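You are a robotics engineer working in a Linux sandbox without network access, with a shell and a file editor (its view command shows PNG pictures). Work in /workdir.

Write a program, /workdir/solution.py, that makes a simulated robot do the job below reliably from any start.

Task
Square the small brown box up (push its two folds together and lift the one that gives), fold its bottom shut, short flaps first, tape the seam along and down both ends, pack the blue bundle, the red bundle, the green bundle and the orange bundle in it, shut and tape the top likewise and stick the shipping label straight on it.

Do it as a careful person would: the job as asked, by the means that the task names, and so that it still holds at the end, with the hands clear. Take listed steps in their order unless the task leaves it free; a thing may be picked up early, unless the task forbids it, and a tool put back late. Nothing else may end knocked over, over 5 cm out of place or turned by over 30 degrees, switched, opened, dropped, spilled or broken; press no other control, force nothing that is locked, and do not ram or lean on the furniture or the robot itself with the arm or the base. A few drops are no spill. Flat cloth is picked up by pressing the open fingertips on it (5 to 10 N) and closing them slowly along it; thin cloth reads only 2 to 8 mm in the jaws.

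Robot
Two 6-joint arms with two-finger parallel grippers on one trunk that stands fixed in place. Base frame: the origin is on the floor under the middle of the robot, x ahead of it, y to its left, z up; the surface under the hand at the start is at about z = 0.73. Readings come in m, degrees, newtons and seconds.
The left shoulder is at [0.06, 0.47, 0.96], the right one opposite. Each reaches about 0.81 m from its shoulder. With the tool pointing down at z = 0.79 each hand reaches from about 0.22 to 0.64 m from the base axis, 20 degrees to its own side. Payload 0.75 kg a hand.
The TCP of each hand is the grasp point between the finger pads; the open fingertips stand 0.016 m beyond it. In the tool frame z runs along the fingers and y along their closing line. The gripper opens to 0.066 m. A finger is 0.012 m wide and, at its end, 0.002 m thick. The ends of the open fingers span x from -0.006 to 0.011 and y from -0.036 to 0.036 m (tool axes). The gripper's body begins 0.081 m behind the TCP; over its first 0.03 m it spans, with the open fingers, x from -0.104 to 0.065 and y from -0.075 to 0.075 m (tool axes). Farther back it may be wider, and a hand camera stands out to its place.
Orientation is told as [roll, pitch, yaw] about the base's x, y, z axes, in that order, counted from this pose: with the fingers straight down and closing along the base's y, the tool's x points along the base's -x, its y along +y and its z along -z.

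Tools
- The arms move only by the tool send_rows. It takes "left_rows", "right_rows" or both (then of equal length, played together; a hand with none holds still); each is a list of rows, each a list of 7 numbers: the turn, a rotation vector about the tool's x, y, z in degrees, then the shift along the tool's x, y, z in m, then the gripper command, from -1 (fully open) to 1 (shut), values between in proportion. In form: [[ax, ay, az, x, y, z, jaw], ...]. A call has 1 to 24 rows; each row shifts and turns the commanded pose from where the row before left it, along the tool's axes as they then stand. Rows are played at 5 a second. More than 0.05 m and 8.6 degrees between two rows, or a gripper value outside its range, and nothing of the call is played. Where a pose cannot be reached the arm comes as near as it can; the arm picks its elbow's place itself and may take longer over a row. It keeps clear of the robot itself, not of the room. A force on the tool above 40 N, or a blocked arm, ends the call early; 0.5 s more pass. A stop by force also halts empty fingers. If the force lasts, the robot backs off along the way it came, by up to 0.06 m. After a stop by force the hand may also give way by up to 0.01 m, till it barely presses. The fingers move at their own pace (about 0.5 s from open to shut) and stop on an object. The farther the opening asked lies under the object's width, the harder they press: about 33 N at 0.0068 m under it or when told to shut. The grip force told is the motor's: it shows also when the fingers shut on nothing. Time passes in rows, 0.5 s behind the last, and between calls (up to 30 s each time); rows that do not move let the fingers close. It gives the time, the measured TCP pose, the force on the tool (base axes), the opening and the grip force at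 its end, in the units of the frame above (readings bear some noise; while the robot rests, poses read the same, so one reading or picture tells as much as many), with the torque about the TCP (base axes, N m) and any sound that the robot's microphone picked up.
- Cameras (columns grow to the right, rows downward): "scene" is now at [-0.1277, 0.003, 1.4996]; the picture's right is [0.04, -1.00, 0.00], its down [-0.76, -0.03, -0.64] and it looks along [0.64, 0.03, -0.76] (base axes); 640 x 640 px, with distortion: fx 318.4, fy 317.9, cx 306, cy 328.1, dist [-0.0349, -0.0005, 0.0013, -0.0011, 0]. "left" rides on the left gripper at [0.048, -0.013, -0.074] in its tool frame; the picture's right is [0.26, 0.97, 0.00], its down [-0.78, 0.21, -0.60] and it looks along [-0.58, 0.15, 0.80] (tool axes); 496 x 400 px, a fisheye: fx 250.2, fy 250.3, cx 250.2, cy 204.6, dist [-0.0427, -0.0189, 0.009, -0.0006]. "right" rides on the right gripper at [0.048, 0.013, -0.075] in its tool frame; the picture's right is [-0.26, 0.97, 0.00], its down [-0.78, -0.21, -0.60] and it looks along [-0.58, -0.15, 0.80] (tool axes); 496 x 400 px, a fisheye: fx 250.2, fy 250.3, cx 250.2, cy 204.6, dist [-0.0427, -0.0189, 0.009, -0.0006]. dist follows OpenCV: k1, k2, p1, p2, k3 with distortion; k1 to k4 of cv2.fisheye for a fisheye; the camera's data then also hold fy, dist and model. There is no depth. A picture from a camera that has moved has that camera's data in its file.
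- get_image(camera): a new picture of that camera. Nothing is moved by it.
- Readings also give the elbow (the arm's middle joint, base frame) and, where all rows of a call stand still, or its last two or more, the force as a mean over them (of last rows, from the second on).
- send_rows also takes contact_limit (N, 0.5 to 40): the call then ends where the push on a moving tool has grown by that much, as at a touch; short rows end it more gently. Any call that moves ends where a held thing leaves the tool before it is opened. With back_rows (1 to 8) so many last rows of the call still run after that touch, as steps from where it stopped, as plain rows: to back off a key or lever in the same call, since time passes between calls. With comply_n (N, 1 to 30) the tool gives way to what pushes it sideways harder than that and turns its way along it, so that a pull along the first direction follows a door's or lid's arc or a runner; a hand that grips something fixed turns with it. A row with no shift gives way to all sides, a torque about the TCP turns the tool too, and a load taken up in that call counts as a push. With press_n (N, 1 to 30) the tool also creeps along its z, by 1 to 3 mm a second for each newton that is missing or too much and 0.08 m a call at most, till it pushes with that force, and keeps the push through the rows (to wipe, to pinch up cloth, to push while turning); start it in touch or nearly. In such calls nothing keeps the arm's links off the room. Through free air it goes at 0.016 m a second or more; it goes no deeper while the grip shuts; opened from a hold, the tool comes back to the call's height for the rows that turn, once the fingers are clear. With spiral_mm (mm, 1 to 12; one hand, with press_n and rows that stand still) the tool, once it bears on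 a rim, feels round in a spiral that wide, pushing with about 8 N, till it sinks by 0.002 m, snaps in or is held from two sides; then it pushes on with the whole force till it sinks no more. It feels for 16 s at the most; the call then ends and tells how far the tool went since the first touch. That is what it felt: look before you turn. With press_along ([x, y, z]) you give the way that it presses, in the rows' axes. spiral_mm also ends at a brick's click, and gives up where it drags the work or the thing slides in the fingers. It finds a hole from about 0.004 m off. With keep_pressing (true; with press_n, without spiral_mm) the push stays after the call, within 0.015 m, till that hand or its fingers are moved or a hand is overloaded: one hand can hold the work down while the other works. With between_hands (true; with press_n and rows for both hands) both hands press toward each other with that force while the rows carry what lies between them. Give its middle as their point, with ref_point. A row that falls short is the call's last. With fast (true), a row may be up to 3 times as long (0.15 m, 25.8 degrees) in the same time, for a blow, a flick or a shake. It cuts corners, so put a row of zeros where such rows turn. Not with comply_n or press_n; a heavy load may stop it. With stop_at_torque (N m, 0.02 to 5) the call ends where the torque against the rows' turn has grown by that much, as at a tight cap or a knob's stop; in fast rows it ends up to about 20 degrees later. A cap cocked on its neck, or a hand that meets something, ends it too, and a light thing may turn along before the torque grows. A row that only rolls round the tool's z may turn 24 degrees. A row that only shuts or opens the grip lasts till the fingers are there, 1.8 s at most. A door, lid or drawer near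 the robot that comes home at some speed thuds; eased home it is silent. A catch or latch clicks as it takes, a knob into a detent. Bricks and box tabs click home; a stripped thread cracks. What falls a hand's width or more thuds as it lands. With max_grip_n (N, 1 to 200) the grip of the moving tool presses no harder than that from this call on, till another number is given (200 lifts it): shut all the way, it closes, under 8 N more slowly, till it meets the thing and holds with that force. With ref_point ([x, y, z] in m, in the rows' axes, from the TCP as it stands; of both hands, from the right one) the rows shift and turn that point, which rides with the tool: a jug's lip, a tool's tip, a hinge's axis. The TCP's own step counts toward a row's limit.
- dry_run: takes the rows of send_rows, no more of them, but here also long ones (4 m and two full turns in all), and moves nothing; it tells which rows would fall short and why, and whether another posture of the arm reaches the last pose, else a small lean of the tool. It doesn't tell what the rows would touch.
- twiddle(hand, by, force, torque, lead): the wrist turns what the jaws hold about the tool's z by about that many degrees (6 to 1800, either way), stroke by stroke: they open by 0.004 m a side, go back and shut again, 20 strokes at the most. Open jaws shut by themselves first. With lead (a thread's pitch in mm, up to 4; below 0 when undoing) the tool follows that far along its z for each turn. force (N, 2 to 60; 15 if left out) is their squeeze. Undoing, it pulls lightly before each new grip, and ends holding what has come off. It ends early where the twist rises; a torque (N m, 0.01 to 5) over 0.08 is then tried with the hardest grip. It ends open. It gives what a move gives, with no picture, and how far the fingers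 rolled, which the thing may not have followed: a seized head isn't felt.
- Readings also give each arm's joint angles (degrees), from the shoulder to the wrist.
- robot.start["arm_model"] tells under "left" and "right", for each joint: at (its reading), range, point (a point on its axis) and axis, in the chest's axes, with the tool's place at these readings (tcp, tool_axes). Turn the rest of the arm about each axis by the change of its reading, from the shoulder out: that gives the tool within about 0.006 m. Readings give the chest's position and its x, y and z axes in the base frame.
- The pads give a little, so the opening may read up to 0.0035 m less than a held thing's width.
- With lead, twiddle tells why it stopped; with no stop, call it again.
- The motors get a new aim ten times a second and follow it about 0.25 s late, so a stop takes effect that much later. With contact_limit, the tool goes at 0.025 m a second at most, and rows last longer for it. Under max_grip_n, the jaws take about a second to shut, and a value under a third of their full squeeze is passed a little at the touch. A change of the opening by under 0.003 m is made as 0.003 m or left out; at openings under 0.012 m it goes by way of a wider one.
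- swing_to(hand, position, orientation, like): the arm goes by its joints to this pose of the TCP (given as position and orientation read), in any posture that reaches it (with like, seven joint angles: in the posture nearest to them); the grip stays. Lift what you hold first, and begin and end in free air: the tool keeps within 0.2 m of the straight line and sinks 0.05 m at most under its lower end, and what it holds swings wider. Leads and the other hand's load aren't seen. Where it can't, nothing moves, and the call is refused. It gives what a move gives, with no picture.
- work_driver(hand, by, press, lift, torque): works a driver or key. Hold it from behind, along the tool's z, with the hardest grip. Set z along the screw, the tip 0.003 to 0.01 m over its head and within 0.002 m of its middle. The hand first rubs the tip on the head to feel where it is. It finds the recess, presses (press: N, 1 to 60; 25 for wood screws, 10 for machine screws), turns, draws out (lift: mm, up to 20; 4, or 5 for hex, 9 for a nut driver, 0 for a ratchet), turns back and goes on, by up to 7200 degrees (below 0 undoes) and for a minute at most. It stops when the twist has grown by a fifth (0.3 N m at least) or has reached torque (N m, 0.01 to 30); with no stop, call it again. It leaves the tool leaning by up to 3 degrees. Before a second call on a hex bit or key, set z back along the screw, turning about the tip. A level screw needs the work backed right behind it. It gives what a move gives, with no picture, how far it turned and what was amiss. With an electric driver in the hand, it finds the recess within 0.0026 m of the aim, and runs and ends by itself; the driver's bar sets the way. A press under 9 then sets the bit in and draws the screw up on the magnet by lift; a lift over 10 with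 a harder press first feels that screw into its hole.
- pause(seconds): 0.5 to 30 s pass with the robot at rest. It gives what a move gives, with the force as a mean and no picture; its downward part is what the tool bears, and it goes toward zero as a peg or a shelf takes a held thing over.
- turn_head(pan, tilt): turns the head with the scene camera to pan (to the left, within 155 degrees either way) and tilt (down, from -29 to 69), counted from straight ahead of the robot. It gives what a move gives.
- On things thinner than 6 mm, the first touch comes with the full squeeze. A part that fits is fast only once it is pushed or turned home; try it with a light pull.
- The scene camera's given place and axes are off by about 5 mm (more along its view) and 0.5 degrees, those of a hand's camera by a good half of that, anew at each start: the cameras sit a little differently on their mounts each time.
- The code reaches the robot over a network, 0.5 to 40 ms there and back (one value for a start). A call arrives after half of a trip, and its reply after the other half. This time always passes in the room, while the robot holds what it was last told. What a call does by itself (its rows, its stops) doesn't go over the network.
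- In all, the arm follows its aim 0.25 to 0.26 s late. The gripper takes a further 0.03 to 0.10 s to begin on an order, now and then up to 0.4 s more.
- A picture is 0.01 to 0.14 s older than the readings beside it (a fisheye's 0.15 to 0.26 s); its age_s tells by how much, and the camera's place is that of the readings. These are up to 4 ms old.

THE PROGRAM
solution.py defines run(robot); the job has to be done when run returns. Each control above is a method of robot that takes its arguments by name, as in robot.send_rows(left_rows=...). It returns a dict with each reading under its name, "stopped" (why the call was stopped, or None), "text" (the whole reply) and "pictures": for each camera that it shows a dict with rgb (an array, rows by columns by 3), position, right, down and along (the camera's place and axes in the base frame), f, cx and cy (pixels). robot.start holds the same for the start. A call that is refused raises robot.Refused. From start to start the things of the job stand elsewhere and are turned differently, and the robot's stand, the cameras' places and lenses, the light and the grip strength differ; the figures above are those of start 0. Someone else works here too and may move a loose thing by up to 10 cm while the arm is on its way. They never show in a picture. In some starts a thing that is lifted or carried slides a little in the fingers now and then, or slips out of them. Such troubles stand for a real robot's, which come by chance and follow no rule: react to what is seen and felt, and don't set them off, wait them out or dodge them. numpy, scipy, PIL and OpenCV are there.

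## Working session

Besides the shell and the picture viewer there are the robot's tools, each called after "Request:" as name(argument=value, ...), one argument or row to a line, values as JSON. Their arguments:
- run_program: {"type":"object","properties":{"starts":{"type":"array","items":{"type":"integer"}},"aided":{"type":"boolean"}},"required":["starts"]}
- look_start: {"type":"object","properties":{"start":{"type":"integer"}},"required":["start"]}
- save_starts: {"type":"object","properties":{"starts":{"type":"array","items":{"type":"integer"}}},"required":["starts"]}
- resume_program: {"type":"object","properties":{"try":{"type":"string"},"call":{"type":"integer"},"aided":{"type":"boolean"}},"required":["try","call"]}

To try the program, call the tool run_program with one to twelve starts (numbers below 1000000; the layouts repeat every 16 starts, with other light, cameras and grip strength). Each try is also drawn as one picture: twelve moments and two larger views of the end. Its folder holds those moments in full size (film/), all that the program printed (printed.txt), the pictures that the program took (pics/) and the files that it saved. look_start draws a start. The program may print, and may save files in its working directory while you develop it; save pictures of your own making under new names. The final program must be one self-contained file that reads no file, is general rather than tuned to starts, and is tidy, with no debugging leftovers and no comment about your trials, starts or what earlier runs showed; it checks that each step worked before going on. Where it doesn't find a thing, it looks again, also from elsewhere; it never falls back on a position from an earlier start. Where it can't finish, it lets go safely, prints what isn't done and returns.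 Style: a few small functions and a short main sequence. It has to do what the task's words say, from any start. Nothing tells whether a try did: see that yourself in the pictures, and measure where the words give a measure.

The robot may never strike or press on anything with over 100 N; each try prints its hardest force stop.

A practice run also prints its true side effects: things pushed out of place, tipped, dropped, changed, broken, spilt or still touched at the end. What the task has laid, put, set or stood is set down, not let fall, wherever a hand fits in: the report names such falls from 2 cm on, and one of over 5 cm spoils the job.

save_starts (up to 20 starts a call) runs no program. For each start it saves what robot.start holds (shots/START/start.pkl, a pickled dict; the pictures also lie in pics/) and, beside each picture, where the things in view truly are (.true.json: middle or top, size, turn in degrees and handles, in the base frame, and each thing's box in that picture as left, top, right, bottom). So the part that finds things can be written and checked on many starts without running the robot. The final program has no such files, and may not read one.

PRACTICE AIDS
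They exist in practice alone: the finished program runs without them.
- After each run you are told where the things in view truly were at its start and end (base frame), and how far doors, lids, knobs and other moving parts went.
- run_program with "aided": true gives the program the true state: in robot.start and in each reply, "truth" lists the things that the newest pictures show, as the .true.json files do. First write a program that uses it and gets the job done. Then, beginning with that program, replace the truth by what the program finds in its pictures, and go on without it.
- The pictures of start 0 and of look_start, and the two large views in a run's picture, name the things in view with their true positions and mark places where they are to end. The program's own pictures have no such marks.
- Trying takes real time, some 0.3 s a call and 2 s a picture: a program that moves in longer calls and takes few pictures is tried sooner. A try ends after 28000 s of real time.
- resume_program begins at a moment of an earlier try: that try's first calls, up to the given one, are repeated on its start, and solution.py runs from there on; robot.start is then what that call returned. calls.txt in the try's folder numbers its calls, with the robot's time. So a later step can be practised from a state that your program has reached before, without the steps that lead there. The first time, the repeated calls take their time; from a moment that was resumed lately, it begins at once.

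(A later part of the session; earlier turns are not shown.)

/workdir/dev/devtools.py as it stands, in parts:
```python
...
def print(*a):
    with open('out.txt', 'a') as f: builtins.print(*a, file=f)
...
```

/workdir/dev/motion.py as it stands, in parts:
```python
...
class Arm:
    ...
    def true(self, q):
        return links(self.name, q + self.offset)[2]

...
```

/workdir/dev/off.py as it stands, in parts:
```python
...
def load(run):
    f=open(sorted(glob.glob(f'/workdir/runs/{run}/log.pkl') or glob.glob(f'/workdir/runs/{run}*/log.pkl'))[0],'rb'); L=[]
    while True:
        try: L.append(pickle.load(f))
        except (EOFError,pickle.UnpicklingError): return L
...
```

```bash
cd /workdir; for f in dev/e18.py dev/e31.py dev/e32.py dev/e33.py dev/e34.py dev/e35.py dev/e36.py dev/e37.py dev/e38.py dev/fake.py dev/off.py; do echo "## $f"; cat $f; done
```

```text
## dev/e18.py
def run(robot):
    r = resume(robot,'036',204)
    B,th,t=boxshow(r); B=pose([0.358,-0.057,0.873],aim(-Z,x=B[:3,0]))
    K={}
    for h in HANDS:
        s=-SIDE[h]; flip=np.sign(r.goal(h)[:3,1]@B[:3,0])*s
        K[h]=(s,flip,min((0,10,-10,20,-20),key=lambda k:gap(r.goal(h),padpush(B,SHORT,s,-1,155,5,flip,0.0215,aside=k*s))[1]))
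    def go(*steps):
        r.move(speed=0.08,**{h:[padpush(B,SHORT,s,-1,a,l,flip,0.0215,aside=k*s) for a,l in steps] for h,(s,flip,k) in K.items()}); boxshow(r,str(steps[-1]))
    r.call('pause',seconds=20); go((140,15),(125,25),(110,35),(90,40),(70,38),(50,35))
    r.move(**{h:shifted(r.goal(h),[0,0,0.07]) for h in HANDS}); park(r)
    B,th,t=boxshow(r); B=pose([*B[:2,3],0.873],aim(-Z,x=B[:3,0]))
    steps=[(-10,15),(5,22),(15,25),(25,28),(40,32),(55,35),(75,40),(93,40),(100,40)]
    W={}
    for h in HANDS:
        s=-SIDE[h]
        def way(flip,k):
            w=[padpush(B,LONG,s,-1,a,l,flip,0.0215,out=0.055,hinge=0.0,aside=k) for a,l in steps]
            return [shifted(w[0],[0,0,0.05])]+w
        W[h]=best(h,[way(f,k) for k in (0,10,-10,20,-20,30,-30) for f in (1,-1)])
        r.enter(h,W[h]); show(r,'',[h])
    for i in range(1,len(steps)+1):
        r.move(speed=0.04,**{h:W[h][i] for h in HANDS}); boxshow(r,str(steps[i-1]))
    r.call('pause',seconds=20)
    r.move(speed=0.06,**{h:[w[-2],w[-3],w[-4],w[-5],shifted(w[-6],[0,0,0.04])] for h,w in W.items()}); boxshow(r,'free')
    park(r); boxshow(r)
## dev/e31.py
def run(robot):
    r = resume(robot,'056',465); want=resting(.349,.038,85,0,.0645); cal15(r)
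    seen={'blue':(.291,.351,-101),'red':(.401,.338,-85),'green':(.484,.33,-79),'orange':(.586,.354,112)}
    grip=pose([-0.008,0,0.05],aim(leaning(X,14),x=X))
    for name,(x,lean) in zip(seen,SLOTS):
        box=locate(r,want); b=seen[name]
        def way(k):
            T=pose([b[0],b[1],0.78],rot(Z,b[2]+k))@grip
            return [shifted(T,0.05*Z),T,shifted(T,0.2*Z)]
        w=easiest('left',map(way,sorted((0,180),key=lambda k:np.cos(np.radians(b[2]+k))-0.3*np.sin(np.radians(b[2]+k)))))
        r.grip(left=-1); r.enter('left',w); r.settle('left'); r.move(speed=0.06,left=w[1]); r.grip(left=1)
        r.move(speed=0.08,left=shifted(w[1],0.04*Z)); r.call('pause',seconds=0.5); t=truth(r,'left'); show(r,'lifted',['left']); print(bundles(t).get(name)['centre'],at(r.pose('left')@inv(grip),[0,0,0]))
        r.arm['left'].held=at(inv(grip),corners(*np.outer(BUNDLE/2,[-1,1])))
        stow(r,box,grip,x,lean); r.arm['left'].held=np.zeros((0,3))
        r.picture('left'); park(r,'left'); note(r,'done')
## dev/e32.py
def shift_open_box(rig, box, goal, weight):
    way = [box] + [shifted(blend(box, goal, s), 0.008 * Z) for s in (0, 0.5, 1)] + [goal]
    def course(h, lean, flip):
        G = pinch(h, lean) @ pose(R=rot(Z, flip))
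        return [box @ G @ pose([0, 0, -0.05])] + [B @ G for B in way]
    ways = {h: easiest(h, (course(h, lean * k, flip) for lean in (0, 12, 24) for k in (1, -1) for flip in (0, 180))) for h in HANDS}
    rig.grip(left=-1, right=-1)
    for h in HANDS:
        rig.enter(h, ways[h]); print(h,branch(h,ways[h]))
    rig.settle(*HANDS)
    rig.move(speed=0.06, **{h: w[1] for h, w in ways.items()})
    rig.grip(left=1, right=1)
    for i in range(2, 6):
        for h in HANDS:
            rig.arm[h].load = weight / 2 * Z * (i < 5)
        rig.move(speed=0.02 if i in (2,5) else 0.08, **{h: w[i] for h, w in ways.items()}); note(rig,'carry')
    rig.grip(left=0, right=0)
    rise(rig, 0.045, *HANDS)
def run(robot):
    r = resume(robot,'059',615); box=locate(r,resting(.349,.038,85,0,.0645)); goal=resting(.38,-.08,145,0,.0645)
    shift_open_box(r,box,goal,10); park(r); note(r,'done'); box=locate(r,goal)
    R=[(a,l,0.066,0.062) for a,l in ((-10,20),(5,22),(12,24),(20,25),(30,25),(45,22),(62,16),(75,10),(86,5),(96,0))]
    L=[(a,l,o,u) for a,l,o,u in ((-10,20,.034,.062),(5,22,.034,.062),(12,24,.034,.062),(20,26,.034,.062),(30,28,.034,.062),(45,32,.034,.06),(62,36,.034,.06),(75,36,.025,.056),(86,36,.016,.052),(96,36,.012,.05))]
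    ways={}; jobs={'left':(1,L,-0.04),'right':(-1,R,0.03)}
    for h,(side,steps,y) in jobs.items():
        for flip in (1,-1):
            w=[on_flap(box,SHORT,side,*s,flip,0,y,11*(h=='right')) for s in steps]; w=[shifted(w[0],0.05*Z)]+w
            if w[-1][:3,0]@box[:3,1]*y<0: ways[h]=w; print(h,flip,branch(h,w))
    r.mem['box']=box
    r.grip(**{h:jaw_for(j[1][0][2]) for h,j in jobs.items()})
    for h in HANDS: r.enter(h,ways[h])
    for i in range(len(R)):
        for h,(side,steps,y) in jobs.items():
            a=steps[i][0]; r.arm[h].jaw=jaw_for(steps[i][2]); r.arm[h].load=4.5*np.clip(a/15,0,1)*leaning(side*box[:3,0],90-a)
        r.move(speed=0.05,**{h:w[i+1] for h,w in ways.items()}); note(r,str(a))
        if a<80: r.insist(*HANDS,gain=0.5)
    span=tip(at(box,[0,0.035,0.057+CARD/2-0.008]),ways['right'][-1][:3,:3])
    r.arm['right'].load=-8*Z; r.move(speed=0.02,right=span); note(r,'span'); r.settle; r.picture('right'); r.picture('left')
    print(at(inv(box),r.pose('right')[:3,3]))
    rise(r,0.1,'left'); note(r,'left off'); r.picture('right')
    w=flap_way('left',box,LONG,-1,LONG_FOLD); r.arm['left'].jaw=jaw_for(.034); r.enter('left',w)
    for i,(a,_,o,_) in enumerate(LONG_FOLD[:8],1):
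        r.arm['left'].load=7*np.clip(a/15,0,1)*leaning(-box[:3,1],90-a)
        r.move(speed=0.05,left=w[i]); note(r,str(a)); r.insist('left',gain=0.5)
    rise(r,0.1,'right'); note(r,'right off')
## dev/e33.py
def run(robot):
    r = resume(robot,'060',670); box=r.mem['box']
    span=tip(at(box,[0,0.035,0.057+CARD/2-0.009]),r.goal('right')[:3,:3])
    r.arm['right'].load=-5*Z+3*box[:3,0]; r.arm['right'].trim*=0
    for k in range(4):
        r.move(speed=0.02,right=span); note(r,'span'); e=at(inv(box),r.pose('right')[:3,3]); print(e)
        if abs(e[0])<0.003: break
        r.arm['right'].load=r.arm['right'].load-np.clip(e[0]/0.005,-2,2)*box[:3,0]
    r.arm['right'].load=-9*Z; r.move(right=span); note(r,'pressed')
    rise(r,0.1,'left'); note(r,'left off')
    def way(flip,aside):
        w=[on_flap(box,LONG,-1,*s,flip,aside,0.07) for s in LONG_FOLD]; return [shifted(w[0],0.05*Z)]+w
    for f in (1,-1): w=way(f,-15); print(f,np.round(w[1][:3,:3].T@box[:3,:3],2)[[0,2]],branch('left',w))
    w=[w for w in (way(1,-15),way(-1,-15)) if w[1][:3,0]@box[:3,0]>0][0]
    r.arm['left'].jaw=jaw_for(.034); r.enter('left',w)
    for i,(a,_,o,_) in enumerate(LONG_FOLD[:8],1):
        r.arm['left'].load=7*np.clip(a/15,0,1)*leaning(-box[:3,1],90-a)
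        r.move(speed=0.05,left=w[i]); note(r,str(a)); r.insist('left',gain=0.5)
    rise(r,0.1,'right'); note(r,'right off')
    w2=flap_way('right',box,LONG,1,LONG_FOLD,-0.05); r.arm['right'].jaw=jaw_for(.034); r.enter('right',w2)
    for i,(a,_,o,_) in enumerate(LONG_FOLD,1):
        r.arm['right'].jaw=jaw_for(o); r.arm['right'].load=7*np.clip(a/15,0,1)*leaning(box[:3,1],90-a); ws=dict(right=w2[i])
        if i>8: ws['left']=w[i]; r.arm['left'].jaw=jaw_for(o); r.arm['left'].load=7*leaning(-box[:3,1],90-a)
        r.move(speed=0.05,**ws); note(r,str(a))
        if a<80: r.insist(*ws,gain=0.5)
    r.call('pause',seconds=15); rise(r,0.08,*HANDS); park(r); note(r,'done')
## dev/e34.py
def run(robot):
    r = resume(robot,'061',737); want=resting(.388,-.075,148,0,.0645)
    G,H=take_gun(r); print(H); box=locate(r,want); r.mem=dict(G=G,H=H,box=box); r.picture('right')
    tape(r,box,H); park(r,'left'); note(r,'taped')
    T=G@inv(H)
    r.move(right=[gun_at(box,.1,.08,10)@inv(H),gun_at(box,-.16,.08,-10)@inv(H)])
    r.swing('right',shifted(T,[0.03,0,0.28]),np.array([0,20,140,160,40,0])); r.move(right=shifted(T,[0,0,0.04]))
    r.settle('right'); r.move(right=shifted(T,[0,0,-.004]),speed=0.03)
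    r.grip(right=-1); r.move(right=T@pose([0,0,-0.07]),speed=0.06); print(truth(r,'right').get('red tape gun'))
    park(r,'right'); note(r)
    for c,o in (([.40,-.34,.93],(0,-20,0)),([.42,-.34,.86],(0,-45,0))):
        r.swing('right',P(c,o)); r.settle('right'); t=truth(r,'right')
    print([v for k,v in t.items() if 'label' in k])
## dev/e35.py
def run(robot):
    r = resume(robot,'062',810); G,H,box=(r.mem[k] for k in ('G','H','box')); T=G@inv(H)
    r.arm['right'].held=at(H,corners((-.155,.155),(-.065,.065),(-.03,.03)))
    r.move(right=gun_at(box,.05,.10,10)@inv(H)); show(r,'',['right'])
    r.enter('right',[shifted(T,[0,0,0.06]),T]); show(r,'',['right'])
    r.settle('right'); r.move(right=shifted(T,[0,0,-.004]),speed=0.03)
    r.grip(right=-1); r.move(right=T@pose([0,0,-0.07]),speed=0.06); print(truth(r,'right').get('red tape gun')); r.arm['right'].held=np.zeros((0,3))
    park(r,'right'); note(r)
    peek(r,'right',at(box,[-0.26,0,.14]),at(box,[-0.11,0,0.02])); park(r,'right')
    peek(r,'left',at(box,[0.23,0,.14]),at(box,[0.11,0,0.02])); park(r,'left')
    for c,o in (([.40,-.34,.93],(0,-20,0)),([.38,-.34,.85],(0,-45,0))):
        r.enter('right',[P(c,o)]); r.settle('right'); t=truth(r,'right')
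    print([v for k,v in t.items() if 'label' in k])
## dev/e36.py
def lab(r,tag,cam='scene'):
    t=truth(r,cam); v=t.get('shipping label'); show(r,tag,['right'])
    if v: print('     ',v['centre'],v['size'],v['yaw'],v['tilt'],v['foot_top_z'])
def run(robot):
    r = resume(robot,'065',828); box=locate(r,resting(.388,-.075,148,0,.0645)); r.mem['box']=box
    peek(r,'right',np.array([.56,-.10,.93]),np.array([.735,-.06,.83])); park(r,'right')
    def grasp(p,flip): 
        R=aim(leaning(-X,90-p),x=flip*Y); return tip([.464+.014,-.34,.805-.014*np.tan(np.radians(p))*0.5],R)
    for flip in (1,-1): print(branch('right',[grasp(20,flip)]))
    w=easiest('right',([shifted(grasp(20,f),[-.04,0,.01]),grasp(20,f)] for f in (1,-1)))
    r.grip(right=jaw_for(.024)); r.enter('right',w); r.settle('right'); lab(r,'before','right')
    r.move(speed=0.04,right=w[1]); r.settle('right'); lab(r,'at','right'); r.grip(right=1); lab(r,'shut','right')
    for d in ((-.01,0,.005),(-.03,0,.015),(-.06,0,.03),(-.09,0,.06),(-.09,0,.15)):
        r.move(speed=0.04,right=shifted(w[1],d)); lab(r,str(d),'right')
    lab(r,'up')
## dev/e37.py
def lab(r,tag,cam='scene'):
    t=truth(r,cam); v=t.get('shipping label'); box=r.mem['box']
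    e=lambda h: np.round((r.pose(h)[:3,3]-r.goal(h)[:3,3])*1000).astype(int)
    if v: print(r.n,tag,np.round((at(inv(box),v['centre'])-[0,0,LID])*1000),'yaw',round(wrap(v['yaw']-heading(box)-90,180)),'tilt',v['tilt'],np.round((np.array(v['foot_top_z'])-box[2,3]-LID)*1000),e('left'),e('right'))
def run(robot):
    r = resume(robot,'066',857); box=r.mem['box']; flip=np.sign(r.goal('right')[1,0])
    def hold(chord,p,dz=0.003):
        c=np.radians(chord); R=aim(leaning(-X,90-p),x=flip*Y)
        return box@tip(np.array([.057-.113*np.cos(c),.042,LID+dz+.113*np.sin(c)])+.014*R[:,2]+.014*np.sin(np.radians(p))*Z*(1-chord/40),R)
    w=[shifted(hold(40,30),.03*Z)]+[hold(c,30) for c in (40,30,20,10,0)]
    print(branch('right',w))
    r.enter('right',w); r.settle('right'); lab(r,'above')
    for T in w[1:]:
        r.move(speed=0.04,right=T); r.settle('right',tries=1); lab(r,'down')
    r.picture('right')
    def press(x,y,z,flip=1): return box@tip([x,y,LID+z],aim(leaning(X,25),x=flip*X))
    wl=[press(.03,.042,.03),press(.03,.042,0)]
    r.grip(left=1); r.enter('left',wl); r.settle('left'); r.picture('left'); r.arm['left'].load=-8*Z; r.move(speed=0.04,left=wl[1]); lab(r,'pressed')
    r.grip(right=jaw_for(.008)); lab(r,'opened'); r.picture('left')
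    for d in (.01,.02,.04):
        r.move(speed=0.03,right=shifted(w[-1],-d*box[:3,0]+.004*Z)); lab(r,'back'); r.picture('right')
    rise(r,.06,'right'); r.grip(right=1)
    def rub(x,z): return box@tip([x,.042,LID+z],aim(-Z,x=X*np.sign(r.goal('right')[:3,0]@box[:3,1])*0+rot(Z,-120)@X))
    rise(r,.08,'left'); r.picture('left'); park(r,'left'); lab(r,'left off')
    w=easiest('right',([box@tip([x,.042,LID+z],aim(-Z,x=f*X)) for x,z in ((.045,.03),(.045,0),(-.05,0))] for f in (1,-1)))
    r.enter('right',w); r.arm['right'].load=-7*Z; r.move(speed=.04,right=w[1]); r.picture('right'); r.move(speed=.04,right=w[2]); lab(r,'rubbed')
    rise(r,.08,'right'); r.picture('right'); park(r,'right'); lab(r,'done')
## dev/e38.py
def run(robot):
    r=Rig(robot)
    for h in HANDS: r.swing(h,PARKED)
    r.grip(left=-1,right=-1); r.call('turn_head',pan=0,tilt=52)
    views=look(r,'scene')
    for h in HANDS:
        for q in SURVEY: r.travel(h,q); views+=look(r,h)
    views+=look(r,'scene')
## dev/fake.py
# kinematic dry run of solution.py: python3 dev/fake.py [run n | start]
import sys, os, pickle, glob, runpy, copy, numpy as np
os.makedirs('/tmp/fake',exist_ok=True); os.chdir('/tmp/fake')
for f in ('out.txt','log.pkl'):
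    if os.path.exists(f): os.remove(f)
G=runpy.run_path('/workdir/solution.py')
class Fake:
    class Refused(Exception): pass
    def __init__(s):
        if len(sys.argv)>2:
            f=open(glob.glob(f'/workdir/runs/{sys.argv[1]}*/log.pkl')[0],'rb'); s.pics={}; seen={'red tape gun':dict(name='red tape gun',centre=[.45,-.493,.759],yaw=5,tilt=0,handles=[[.36,-.5,.759]])}
            while True:
                e=pickle.load(f)
                if 'pic' in e: s.pics[e['camera']]=e['pic']
                for t in e['read'].get('truth',[]):
                    if 'box' not in t['name']: seen[t['name']]=t
                if e['n']==int(sys.argv[2]): break
            s.start=dict(e['read']); s.start['truth']=[t for t in s.start['truth'] if 'box' in t['name']]+list(seen.values()); s.T={h:e['arm'][h]['told'] for h in G['HANDS']}
            s.pics={**pickle.load(open('/workdir/shots/1/start.pkl','rb'))['pictures'],**s.pics}
        else:
            import json
            s.start=pickle.load(open(f'/workdir/shots/{sys.argv[1]}/start.pkl','rb')); s.pics=s.start['pictures']
            d=json.load(open(glob.glob(f'/workdir/shots/{sys.argv[1]}/pics/*scene.true.json')[0])); s.start['truth']=d if isinstance(d,list) else d['things']
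            s.T={h:G['pose'](s.start[h+'_position'],G['rpy'](s.start[h+'_orientation'])) for h in G['HANDS']}
        s.r=dict(s.start); s.t=0; s.calls=0
    def out(s):
        s.calls+=1
        for h,T in s.T.items():
            s.r[h+'_position']=T[:3,3].tolist(); s.r[h+'_orientation']=G['angles'](T[:3,:3]).tolist()
        return {**s.r,'stopped':None,'text':'','pictures':s.pics}
    def joints(s,h,near):
        P=G['postures'](h,s.T[h])
        if not P: print('UNREACHABLE',s.calls,h,s.T[h][:3,3]); return
        q=min(P,key=lambda q:np.abs(q-near).sum()); L=G['LIMITS']
        if (q<L[:,0]).any() or (q>L[:,1]).any(): print('LIMIT',s.calls,h,np.round(q))
        s.r[h+'_joint angles']=np.insert(q,2,0).tolist(); return q
    def send_rows(s,**a):
        for h in s.T:
            for row in a.get(h+'_rows',[]):
                if np.linalg.norm(row[:3])>8.6 and not (abs(row[0])+abs(row[1])<1e-6) or np.linalg.norm(row[3:6])>0.05: print('LONG ROW',s.calls,h,np.round(row,3))
                s.T[h]=s.T[h]@G['pose'](row[3:6],G['Rot'].from_rotvec(np.radians(row[:3])).as_matrix())
                q0=np.delete(s.r[h+'_joint angles'],2); q=s.joints(h,q0)
                if q is not None and np.abs(q-q0).max()>25: print('JUMP',s.calls,h,np.round(q0),np.round(q))
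                s.r[h+'_opening']=0.033*(1-row[6])
        s.t+=0.5+0.2*max(len(a.get(h+'_rows',[])) for h in s.T)
        return s.out()
    def swing_to(s,hand,position,orientation,like):
        s.T[hand]=G['pose'](position,G['rpy'](orientation)); s.joints(hand,np.delete(like,2)); s.t+=2; return s.out()
    def get_image(s,camera): return s.out()
    def dry_run(s,**a): return {'text':'','stopped':None}
    def pause(s,seconds): s.t+=seconds; return s.out()
    def turn_head(s,pan,tilt): return s.out()
f=Fake(); G['run'](f); print('dry ok: calls',f.calls,'time',round(f.t))
## dev/off.py
# offline helpers
for _p in ['base','motion','vision','find']: exec(open(f'/workdir/dev/{_p}.py').read())
import pickle, glob, time, types
from PIL import Image
np.set_printoptions(precision=4, suppress=True, linewidth=200)
def load(run):
    f=open(sorted(glob.glob(f'/workdir/runs/{run}/log.pkl') or glob.glob(f'/workdir/runs/{run}*/log.pkl'))[0],'rb'); L=[]
    while True:
        try: L.append(pickle.load(f))
        except (EOFError,pickle.UnpicklingError): return L
def sheet(ims,cols=3,out='/tmp/m.png',scale=1):
    ims=[Image.fromarray(np.ascontiguousarray(np.clip(i,0,255).astype(np.uint8))) for i in ims]
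    ims=[i.resize((int(i.width*scale),int(i.height*scale)),Image.LANCZOS) for i in ims] if scale!=1 else ims
    w=max(i.width for i in ims);h=max(i.height for i in ims)
    W=Image.new('RGB',(w*min(cols,len(ims)),h*((len(ims)+cols-1)//cols)))
    for k,i in enumerate(ims): W.paste(i,((k%cols)*w,(k//cols)*h))
    W.save(out)
def view_of(e,rig=None):
    "the View of a logged picture; with the calibration that the run had, or else the rig's"
    if rig is None:
        rig=Rig(types.SimpleNamespace(start={})); rig.mount=dict(e.get('mount',{}))
        for h in HANDS: rig.arm[h].__dict__.update(e['arm'][h])
    rig.read=dict(e['read']); rig.call=lambda name,**k: {'pictures':{e['camera']:e['pic']}}
    v=look(rig,e['camera'])[0]; v.rgb=e['pic']['rgb']; v.n=e['n']; v.rig=rig; v.truth={t['name']:t for t in e['read'].get('truth',[])}
    return v
def raw_views(run,upto=10**9):
    L=[e for e in load(run) if 'pic' in e and e['n']<=upto]; rig=Rig(types.SimpleNamespace(start={}))
    for h in HANDS: rig.arm[h].__dict__.update(L[0]['arm'][h])
    V=[view_of(e,rig) for e in L]; T={}
    for v in V: T.update(v.truth)
    return rig,V,T
def overlay(v,blocks,colour=None,up=1,reach=3,centre=None,size=(496,400),others=()):
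    c=np.array(v.rgb.shape[1::-1])/2 if centre is None else v.pixels(np.array(centre)); M=np.array([[up,0,size[0]/2-up*c[0]],[0,up,size[1]/2-up*c[1]]],float)
    if v.fisheye: M=-M+[[0,0,size[0]],[0,0,size[1]]]
    im=cv2.warpAffine(v.rgb,M,size,flags=cv2.INTER_CUBIC); f=lambda p: tuple(np.round((M@[*p,1])*16).astype(int))
    if blocks:
        i,l,s=outline(blocks,v.T[:3,3],others,step=0.005)
        if len(i):
            for p in v.pixels(spots(blocks,i,l)): cv2.circle(im,f(p),10,(0,255,0),-1,cv2.LINE_AA,4)
        if colour:
            for p in edges(v,v.T,colour,blocks,others,reach)[0][3]: cv2.circle(im,f(p),18,(0,0,255),-1,cv2.LINE_AA,4)
    cv2.putText(im,f"{v.n}{v.name[0]}",(3,16),0,0.6,(0,255,0),2)
    return im
def heading(T): return np.degrees(np.arctan2(T[1, 0], T[0, 0]))
def err(T,t,turn=0,period=360): return f"{np.round((T[:2,3]-t['centre'][:2])*1000).astype(int)}{wrap(heading(T)+turn-t['yaw'],period):+.0f}"
```

```bash
cd /workdir; cat dev/layouts.py; cat dev/see.py dev/see.sh dev/build.sh; python3 dev/layouts.py; ls shots; python3 - <<'E'
import json,glob
d=json.load(open(glob.glob('/workdir/shots/1/pics/*scene.true.json')[0]))
d=d if isinstance(d,list) else d['things']
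for t in d: print({k:v for k,v in t.items() if k not in ('box',)} if 'flap' not in t['name'] else t['name'])
E
```

```text
exec(open('/workdir/dev/off.py').read())
import json
def things(s):
    T={}
    for f in glob.glob(f'/workdir/shots/{s}/pics/*.true.json'):
        d=json.load(open(f))
        for t in (d if isinstance(d,list) else d['things']): T[t['name']]=t
    if 'small brown box' not in T:
        for k,dy in (('small brown box left wall',-0.028),('small brown box back wall',0.164)):
            if k in T:
                a=-np.array(T[k]['axis']); yaw=np.degrees(np.arctan2(a[1],a[0])); T['small brown box']={'centre':list(np.round(np.array(T[k]['centre'])+rot(Z,yaw)@[0,dy,0],3)),'yaw':round(yaw-90)}
    return T
def rect(c,size,yaw):
    R=rot(Z,yaw)[:2,:2]; return np.array(c[:2])+np.array([[1,1],[1,-1],[-1,-1],[-1,1]])*np.array(size[:2])/2@R.T
if __name__=='__main__':
    ims=[]
    for s in range(16):
        T=things(s); im=np.full((250,440,3),255,np.uint8)
        f=lambda p: np.round(np.stack([220-p[:,1]*330,290-p[:,0]*330],1)).astype(np.int32)
        if 'small brown box' not in T: print(s,list(T)); continue
        b=T['small brown box']; B=pose(b['centre'],rot(Z,b['yaw']+90))
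        for P in ([[-.143,.11],[.143,.11],[.143,-.275],[-.143,-.275]],[[-.061,.11],[.061,.11],[.061,-.275],[-.061,-.275]]):
            cv2.polylines(im,[f(at(B,np.c_[P,np.zeros(4)]))],True,(160,100,0),1)
        gaps=[]
        for k,t in T.items():
            if 'box' in k or 'size' not in t: continue
            P=rect(t['centre'],t['size'],t['yaw']); col={'blue':(0,0,255),'red':(255,0,0),'green':(0,160,0),'orange':(255,140,0)}.get(k.split()[0],(0,0,0))
            cv2.polylines(im,[f(P)],True,col,1)
            if 'bundle' in k:
                Q=at(inv(B),np.c_[np.concatenate([np.linspace(P[i],P[(i+1)%4],30) for i in range(4)]),np.zeros(120)]); Q=Q[np.abs(Q[:,0])<.07]
                if len(Q): gaps.append(Q[:,1].min()-.11)
        cv2.line(im,(0,int(290-.23*330)),(440,int(290-.23*330)),(128,128,128)); cv2.line(im,(220,240),(220,250),(0,0,0))
        cv2.putText(im,str(s),(3,16),0,0.6,(0,0,0),2); ims.append(im)
        lab=T.get('shipping label'); l=at(inv(B),lab['centre']) if lab else None
        print(s,b['centre'][:2],b['yaw'],'left gap',np.round(min(gaps),3) if gaps else None,'label',lab and (lab['centre'][:2],lab['yaw']),np.round(l[:2],3) if lab else '', 'leaf',T.get('leaflet',{}).get('centre'),T.get('leaflet',{}).get('yaw'),'gun',T.get('red tape gun',{}).get('centre'),T.get('red tape gun',{}).get('yaw'))
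    sheet(ims,4)
exec(open('/workdir/dev/off.py').read())
import sys, argparse
a=argparse.ArgumentParser(); a.add_argument('run'); a.add_argument('-n',default=None); a.add_argument('-c',type=int,default=4); a.add_argument('-s',type=float,default=0.7); a.add_argument('-l',type=int,default=12); a.add_argument('-k',default=None); a.add_argument('-z',type=float,default=1.6); a.add_argument('-p',default='.42,-.03,.86')
a=a.parse_args()
L=[e for e in load(a.run) if 'pic' in e and (a.k is None or e['camera'] in a.k)]
if a.n: L=[e for e in L if e['n'] in eval(a.n)]
ims=[overlay(view_of(e),[],**(dict(up=a.z,centre=eval(a.p)) if e['camera']=='scene' else {})) for e in L[-a.l:]]
if ims: sheet(ims,a.c,scale=a.s)
#!/bin/bash
# see.sh [run] : print out.txt and montage of logged pictures
cd /workdir; D=${1:-$(dev/last.sh)}; cut -c1-200 $D/out.txt; python3 dev/see.py $(basename $D) "${@:2}"
#!/bin/bash
# usage: build.sh part1 part2 ... (names in dev/)
cd /workdir/dev; cat $(for p in "$@"; do echo $p.py; done) > ../solution.py; python3 -m py_compile ../solution.py
0 [0.374, -0.004] -67.0 left gap 0.043 label ([0.463, -0.37], -90.0) [-0.061 -0.372] leaf [0.71, -0.115, 0.863] -88.0 gun None None
1 [0.446, 0.023] -90.0 left gap 0.053 label ([0.521, -0.34], -90.0) [ 0.075 -0.363] leaf None None gun None None
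2 [0.446, 0.022] -90.0 left gap 0.065 label ([0.521, -0.34], -90.0) [ 0.075 -0.362] leaf None None gun None None
3 [0.446, 0.072] -90.0 left gap 0.025 label ([0.391, -0.267], -105.0) [-0.055 -0.339] leaf None None gun None None
4 [0.422, 0.032] -90.0 left gap 0.022 label ([0.48, -0.323], -99.0) [ 0.058 -0.355] leaf None None gun None None
5 [0.446, 0.072] -90.0 left gap 0.028 label ([0.49, -0.265], -93.0) [ 0.044 -0.337] leaf None None gun None None
6 [np.float64(0.446), np.float64(0.072)] -90 left gap 0.054 label ([0.521, -0.29], -90.0) [ 0.075 -0.362] leaf [0.735, -0.01, 0.863] -90.0 gun None None
7 [0.473, 0.027] -91.0 left gap 0.018 label ([0.487, -0.315], -98.0) [ 0.02  -0.342] leaf None None gun None None
8 [0.404, -0.047] -72.0 left gap 0.041 label ([0.529, -0.364], -98.0) [ 0.021 -0.34 ] leaf None None gun None None
9 [np.float64(0.446), np.float64(-0.028)] -90 left gap 0.018 label ([0.521, -0.39], -90.0) [ 0.075 -0.362] leaf [0.735, -0.11, 0.863] -90.0 gun None None
10 [np.float64(0.455), np.float64(-0.02)] -89 left gap 0.046 label ([0.546, -0.38], -83.0) [ 0.085 -0.362] leaf None None gun None None
11 [np.float64(0.45), np.float64(0.151)] -91 left gap 0.018 label ([0.534, -0.215], -87.0) [ 0.09  -0.364] leaf None None gun None None
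12 [np.float64(0.443), np.float64(0.084)] -93 left gap 0.03 label ([0.529, -0.334], -71.0) [ 0.108 -0.413] leaf None None gun None None
13 [0.421, 0.039] -93.0 left gap 0.165 label ([0.49, -0.317], -101.0) [ 0.088 -0.352] leaf None None gun None None
14 [np.float64(0.431), np.float64(-0.038)] -88 left gap 0.064 label ([0.521, -0.39], -90.0) [ 0.078 -0.355] leaf [0.735, -0.11, 0.863] -90.0 gun None None
15 [0.446, 0.022] -90.0 left gap 0.074 label ([0.521, -0.34], -90.0) [ 0.075 -0.362] leaf [0.735, -0.06, 0.863] -90.0 gun None None
0
1
10
11
12
13
14
15
16
17
18
19
2
20
21
22
23
24
25
26
27
28
29
3
30
31
4
5
6
7
8
9
{'name': 'small brown box', 'centre': [0.446, 0.023, 0.732], 'size': [0.22, 0.121, 0.004], 'yaw': -90.0, 'tilt': 0, 'foot_top_z': [0.73, 0.733]}
{'name': 'blue bundle', 'centre': [0.309, 0.308, 0.78], 'size': [0.147, 0.037, 0.1], 'yaw': 121.0, 'tilt': 0, 'foot_top_z': [0.73, 0.83]}
{'name': 'small brown box inside', 'top': [0.391, 0.023, 0.816], 'size': [0.208, 0.153], 'yaw': -90.0}
{'name': 'red bundle', 'centre': [0.416, 0.26, 0.78], 'size': [0.147, 0.037, 0.1], 'yaw': -91.0, 'tilt': 0, 'foot_top_z': [0.73, 0.83]}
{'name': 'green bundle', 'centre': [0.501, 0.26, 0.78], 'size': [0.147, 0.037, 0.1], 'yaw': -89.0, 'tilt': 0, 'foot_top_z': [0.73, 0.83]}
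{'name': 'orange bundle', 'centre': [0.61, 0.306, 0.78], 'size': [0.147, 0.037, 0.1], 'yaw': 31.0, 'tilt': 0, 'foot_top_z': [0.73, 0.83]}
{'name': 'shipping label', 'centre': [0.521, -0.34, 0.805], 'size': [0.076, 0.114, 0.0], 'yaw': -90.0, 'tilt': 0, 'foot_top_z': [0.804, 0.806]}
small brown box back bottom flap
{'name': 'small brown box back wall', 'centre': [0.446, -0.142, 0.741], 'moves': 'turns', 'axis': [-1.0, 0.0, 0.0], 'pivot': [0.446, -0.252, 0.739], 'now': 178.0, 'shut_open': [90.0, 0.0]}
small brown box front bottom flap
small brown box left bottom flap
{'name': 'small brown box left wall', 'centre': [0.446, 0.05, 0.739], 'moves': 'turns', 'axis': [-1.0, 0.0, 0.0], 'pivot': [0.446, -0.032, 0.74], 'now': 2.0, 'shut_open': [90.0, 0.0]}
small brown box back top flap
small brown box front top flap
small brown box left top flap
{'name': 'label feeder', 'centre': [0.547, -0.34, 0.767], 'size': [0.12, 0.118, 0.075], 'yaw': -90.0, 'tilt': 0, 'foot_top_z': [0.73, 0.805]}
```

View /workdir/start0/pics/000_scene.png

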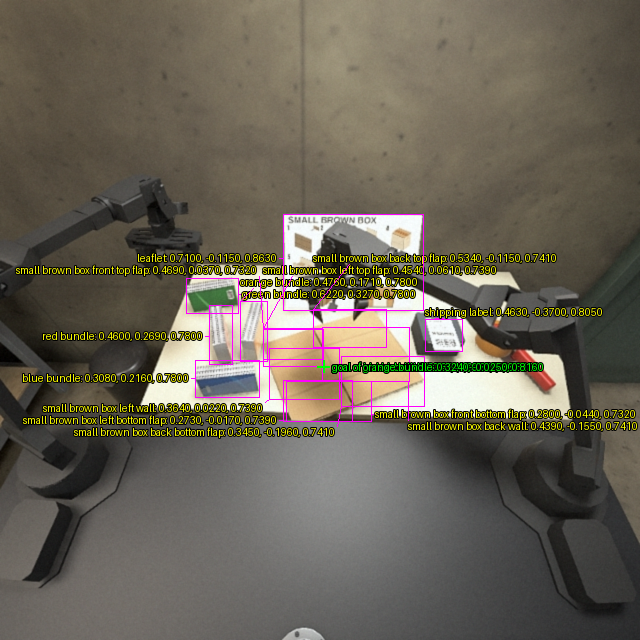

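View /tmp/m.png

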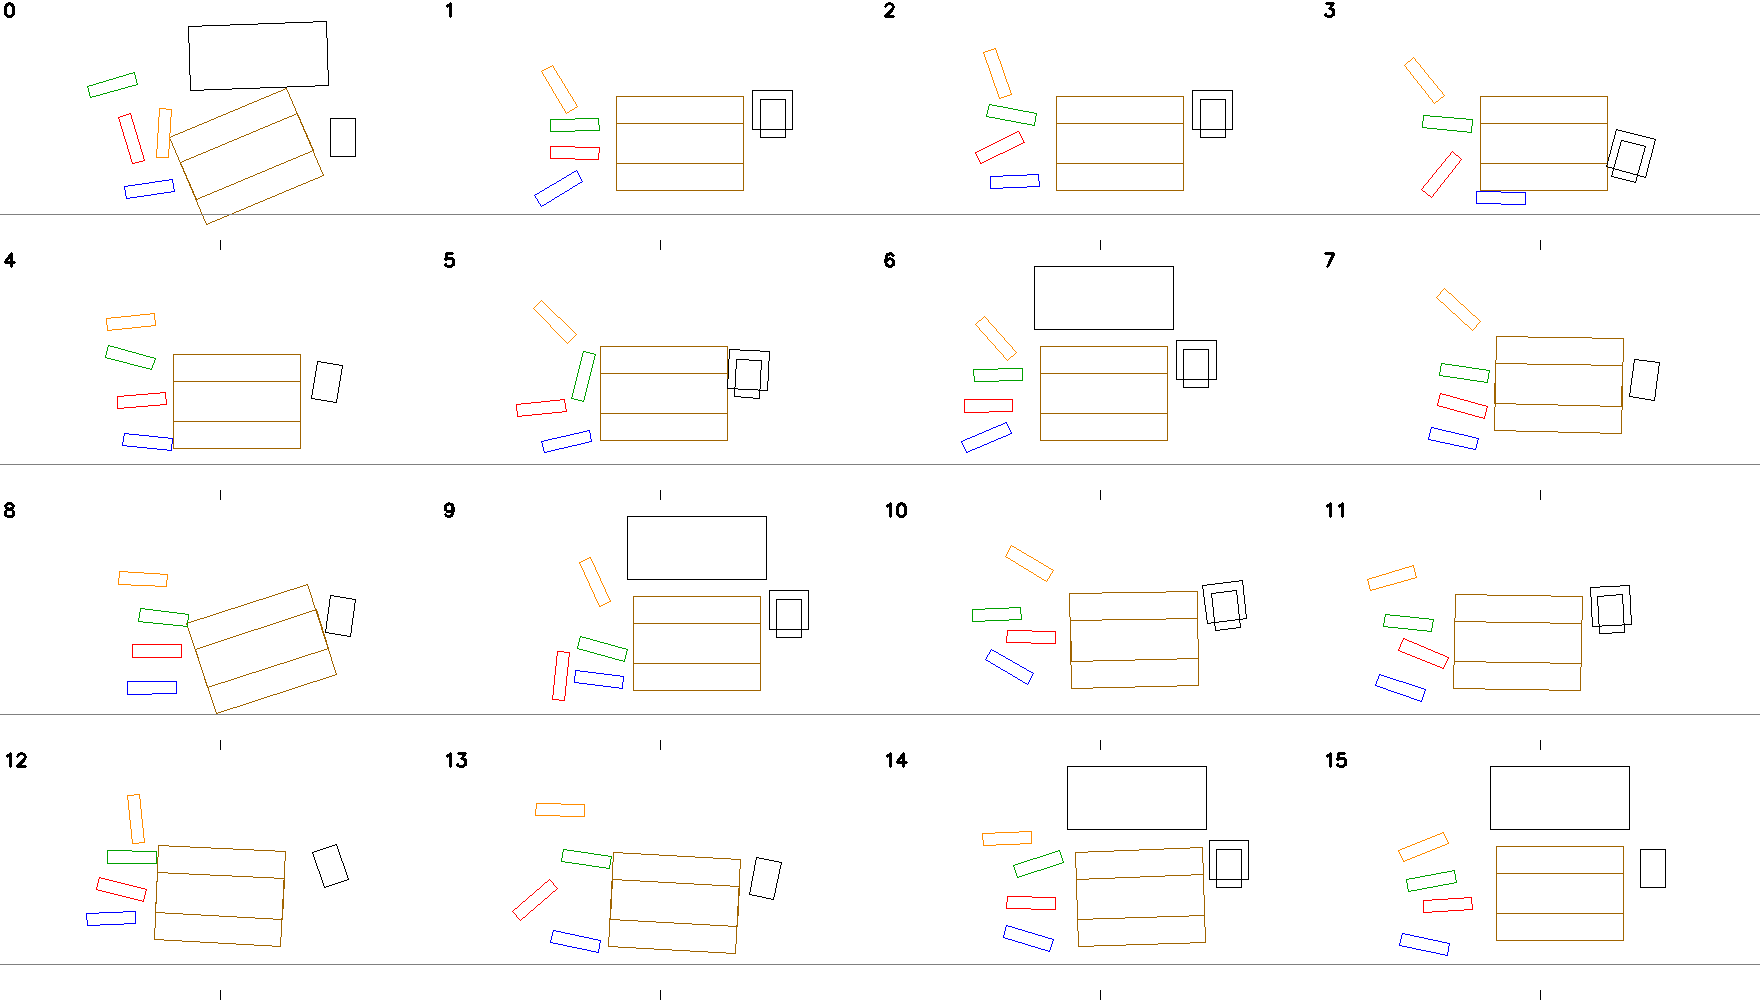

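```bash
cd /workdir; python3 - <<'E'
exec(open('dev/off.py').read())
L=load('059_start15')
for e in L[-40:-15]:
    t={x['name']:x for x in e['read'].get('truth',[])}
    print(e['n'],e['name'],e['read']['time_s'],len(t),t.get('orange bundle',{}).get('centre'))
print(L[-3]['read']['text'][:1500])
E
cat runs/012_start15/out.txt | tail -22 | cut -c1-220; cat runs/015_start15/out.txt | cut -c1-200 | grep -v truth | head -40
```

```text
576 swing_to 556.5 16 [0.586, 0.354, 0.78]
577 get_image 556.5 16 [0.586, 0.354, 0.78]
578 get_image 556.5 16 [0.586, 0.354, 0.78]
579 send_rows 557.5 16 [0.586, 0.354, 0.78]
580 send_rows 558.3 16 [0.586, 0.354, 0.78]
581 swing_to 560.1 16 [0.586, 0.354, 0.78]
582 send_rows 561.2 16 [0.586, 0.354, 0.78]
583 send_rows 562.0 16 [0.586, 0.354, 0.78]
584 send_rows 562.7 16 [0.586, 0.354, 0.78]
585 send_rows 563.4 16 [0.586, 0.354, 0.78]
586 send_rows 564.9 16 [0.586, 0.354, 0.78]
587 send_rows 566.4 16 [0.586, 0.354, 0.78]
588 send_rows 567.1 16 [0.586, 0.354, 0.78]
589 send_rows 568.2 16 [0.583, 0.356, 0.813]
590 pause 569.2 16 [0.583, 0.356, 0.813]
591 get_image 569.2 16 [0.583, 0.356, 0.813]
592 send_rows 571.0 14 [0.576, 0.359, 1.011]
593 swing_to 572.6 16 [0.348, 0.051, 1.011]
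594 send_rows 573.4 16 [0.348, 0.052, 0.992]
595 send_rows 574.1 16 [0.351, 0.054, 0.995]
596 send_rows 574.8 16 [0.352, 0.053, 1.0]
597 send_rows 575.6 16 [0.352, 0.053, 1.001]
598 send_rows 577.1 16 [0.352, 0.052, 0.943]
599 get_image 577.1 16 [0.352, 0.053, 0.943]
600 send_rows 579.3 16 [0.348, 0.048, 0.934]
time_s: 588.6
left_position: [0.3493, 0.0374, 0.9825]
left_orientation: [-2.2, -14.8, -2.9]
left_contact_force: [-0.6, 0.0, -4.4]
left_wrist_torque: [-0.04, -0.06, 0.05]
left_opening: 0.0474
left_grasp_force: 0.1
left_joint angles: [60.5, 26.3, 0.0, 68.8, -11.5, 75.2, 59.3]
left_elbow: [0.152, 0.3081, 1.202]
right_position: [0.3258, -0.3351, 1.0512]
right_orientation: [0.3, 0.0, 0.0]
right_contact_force: [1.0, 0.2, -0.2]
right_wrist_torque: [0.04, -0.03, 0.01]
right_opening: 0.0334
right_grasp_force: 0.2
right_joint angles: [26.7, -11.6, 0.0, 104.4, 0.3, 87.1, 26.6]
right_elbow: [0.0579, -0.4709, 1.266]
left joints allow a turn about the tool's z of: [230.0, -110.0]
chest position: [-0.0001, -0.0001, 0.96]
chest axes: [[1.0, 0.0, 0.0], [0.0, 1.0, 0.0], [0.0, 0.0, 1.0]]
head pan, tilt: [5.6, 48.8]
0.731090703263799 0.7373815170902694 2.0
[44]  l p=[0.431 0.087 0.751] err=[30 40 -3] 4.3d F=[-9 27 11] o=0.0661 q=[43 47 78 11 47 39]
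[44]  r p=[ 0.427 -0.232  0.757] err=[ 22 -40  -3] 3.9d F=[ -2 -22  10] o=0.0661 q=[ 28  33 105  18  36  17]
   truth Bb0 Bt0 Bw178 fb0 ft0 lb0 lt0 lw2 [([0.443, 0.011, 0.733], -91.0, 1)]
[46]  l p=[0.432 0.087 0.751] err=[31 40 -3] 4.3d F=[-8 26 11] o=0.0661 q=[43 47 78 11 47 39]
[46]  r p=[ 0.422 -0.232  0.762] err=[ 16 -40 -11] 3.8d F=[  3 -18  -6] o=0.0661 q=[ 29  33 105  17  38  18]
[53] at l p=[0.428 0.099 0.758] err=[0 1 1] 0.4d F=[ 0 -1  1] o=0.066 q=[41 44 83 15 44 32]
[53] at r p=[ 0.427 -0.244  0.761] err=[-1 -1  0] 0.2d F=[-1  0  0] o=0.066 q=[ 26  32 107  21  37   9]
0.733590703263799 0.7373815170902694 2.0
[63]  l p=[0.431 0.087 0.754] err=[30 40 -3] 4.4d F=[-10  27  13] o=0.0661 q=[43 47 79 11 47 40]
[63]  r p=[ 0.426 -0.232  0.758] err=[ 20 -41  -2] 3.9d F=[ -5 -24  12] o=0.0661 q=[ 28  33 105  18  37  18]
   truth Bb0 Bt0 Bw178 fb0 ft0 lb0 lt0 lw2 [([0.441, 0.011, 0.733], -92.0, 1)]
[65]  l p=[0.432 0.087 0.754] err=[31 40 -3] 4.3d F=[-8 27 13] o=0.0661 q=[43 47 78 11 47 40]
[65]  r p=[ 0.422 -0.232  0.762] err=[ 16 -40 -11] 4.0d F=[  2 -19  -6] o=0.0661 q=[ 29  33 105  17  38  19]
[72] at l p=[0.428 0.098 0.755] err=[0 1 0] 0.2d F=[-1  0  0] o=0.066 q=[41 44 83 15 44 31]
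[72] at r p=[ 0.429 -0.243  0.764] err=[1 0 1] 0.2d F=[ 6  3 -4] o=0.066 q=[ 26  32 106  21  37  10]
0.731590703263799 0.7403815170902694 2.0
[82]  l p=[0.43  0.088 0.752] err=[29 41 -3] 4.1d F=[-8 26 13] o=0.0661 q=[43 47 79 11 47 39]
[82]  r p=[ 0.426 -0.232  0.764] err=[ 21 -40   0] 3.4d F=[ -6 -25  12] o=0.0661 q=[ 28  32 106  17  37  18]
   truth Bb0 Bt0 Bw176 fb0 ft0 lb0 lt0 lw4 rb0 [([0.439, 0.011, 0.732], -92.0, 0)]
[84]  l p=[0.43  0.087 0.752] err=[29 40 -3] 4.1d F=[-9 25 12] o=0.0661 q=[43 47 79 11 47 39]
[84]  r p=[ 0.424 -0.231  0.768] err=[ 18 -39  -8] 3.5d F=[  6 -19  -6] o=0.0661 q=[ 29  32 105  17  38  19]
64 66.3
[107]  l p=[0.428 0.127 0.741] err=[5 6 0] 0.8d F=[2 1 6] o=0.0 q=[ 32  42 100  63  33 -21]
[107]  r p=[ 0.427 -0.14   0.913] err=[ 3 -3  1] 0.6d F=[ -7 -10   0] o=0.066 q=[38 25 85 12 62 33]
72 73.2
[109]  l p=[0.428 0.129 0.739] err=[ 3  4 -1] 0.8d F=[3 0 2] o=0.0 q=[ 30  44 102  75  36 -34]
[109]  r p=[ 0.428 -0.12   0.922] err=[ 3 -4  1] 0.6d F=[-8 -9  0] o=0.066 q=[40 26 80 11 65 36]
80 82.2
[111]  l p=[0.428 0.129 0.739] err=[ 3  3 -1] 0.8d F=[2 0 2] o=0.0 q=[ 30  44 102  75  36 -34]
[111]  r p=[ 0.428 -0.098  0.921] err=[ 3 -3  5] 0.7d F=[-7 -9  3] o=0.066 q=[42 29 76 11 66 38]
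82 85.8
[113]  l p=[0.427 0.129 0.738] err=[ 1  1 -1] 0.6d F=[2 0 2] o=0.0 q=[ 30  44 102  75  36 -34]
[113]  r p=[ 0.428 -0.088  0.923] err=[ 2  4 17] 1.9d F=[-6 -7 13] o=0.066 q=[42 30 75 11 65 38]
90 93.2
[120]  l p=[0.353 0.328 1.001] err=[ 3 -2  1] 0.2d F=[ 1 -1 -4] o=0.0 q=[ 26  -5 107   0  78  26]
[120]  r p=[ 0.428 -0.066  0.924] err=[ 0  5 16] 2.0d F=[-6 -7 10] o=0.0658 q=[44 33 70 11 66 40]
100 103.5
[122]  l p=[0.353 0.328 1.001] err=[ 3 -2  1] 0.2d F=[ 2  0 -2] o=0.0 q=[ 26  -5 107   0  78  26]
[122]  r p=[ 0.428 -0.037  0.92 ] err=[ 0  6 15] 2.3d F=[-5 -6  8] o=0.0655 q=[46 37 62 10 68 43]
110 113.5
[124]  l p=[0.353 0.328 1.002] err=[ 3 -2  2] 0.2d F=[ 1 -1 -2] o=0.0 q=[ 26  -5 107   0  78  26]
[124]  r p=[ 0.428 -0.009  0.912] err=[ 0  6 14] 2.2d F=[-6 -6  6] o=0.0655 q=[48 43 54 10 71 46]
120 124.9
[126]  l p=[0.354 0.328 1.002] err=[ 4 -2  2] 0.3d F=[ 1 -1 -2] o=0.0 q=[ 26  -5 107   0  78  26]
[126]  r p=[0.422 0.02  0.896] err=[-6  9 10] 1.8d F=[ -8 -10   4] o=0.0655 q=[51 49 44  9 74 48]
130 135.0
[128]  l p=[0.354 0.328 1.002] err=[ 4 -2  2] 0.3d F=[ 2  0 -3] o=0.0 q=[ 26  -5 107   0  78  26]
[128]  r p=[0.423 0.041 0.878] err=[-5  7  9] 1.5d F=[-10 -11   3] o=0.0657 q=[52 57 33  9 78 50]
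110 115.8
[130]  l p=[0.354 0.328 1.002] err=[ 4 -2  2] 0.3d F=[ 0 -2 -2] o=0.0 q=[ 26  -5 107   0  78  26]
[130]  r p=[ 0.423 -0.009  0.909] err=[-5  7 11] 2.0d F=[ 8 10  4] o=0.0657 q=[49 43 55 10 71 45]
90 96.7
[132]  l p=[0.354 0.328 1.003] err=[ 4 -2  3] 0.3d F=[ 2 -1 -2] o=0.0 q=[ 26  -5 107   0  78  26]
[132]  r p=[ 0.423 -0.062  0.923] err=[-5 10 16] 2.3d F=[5 7 8] o=0.0657 q=[45 33 69 11 67 40]
```

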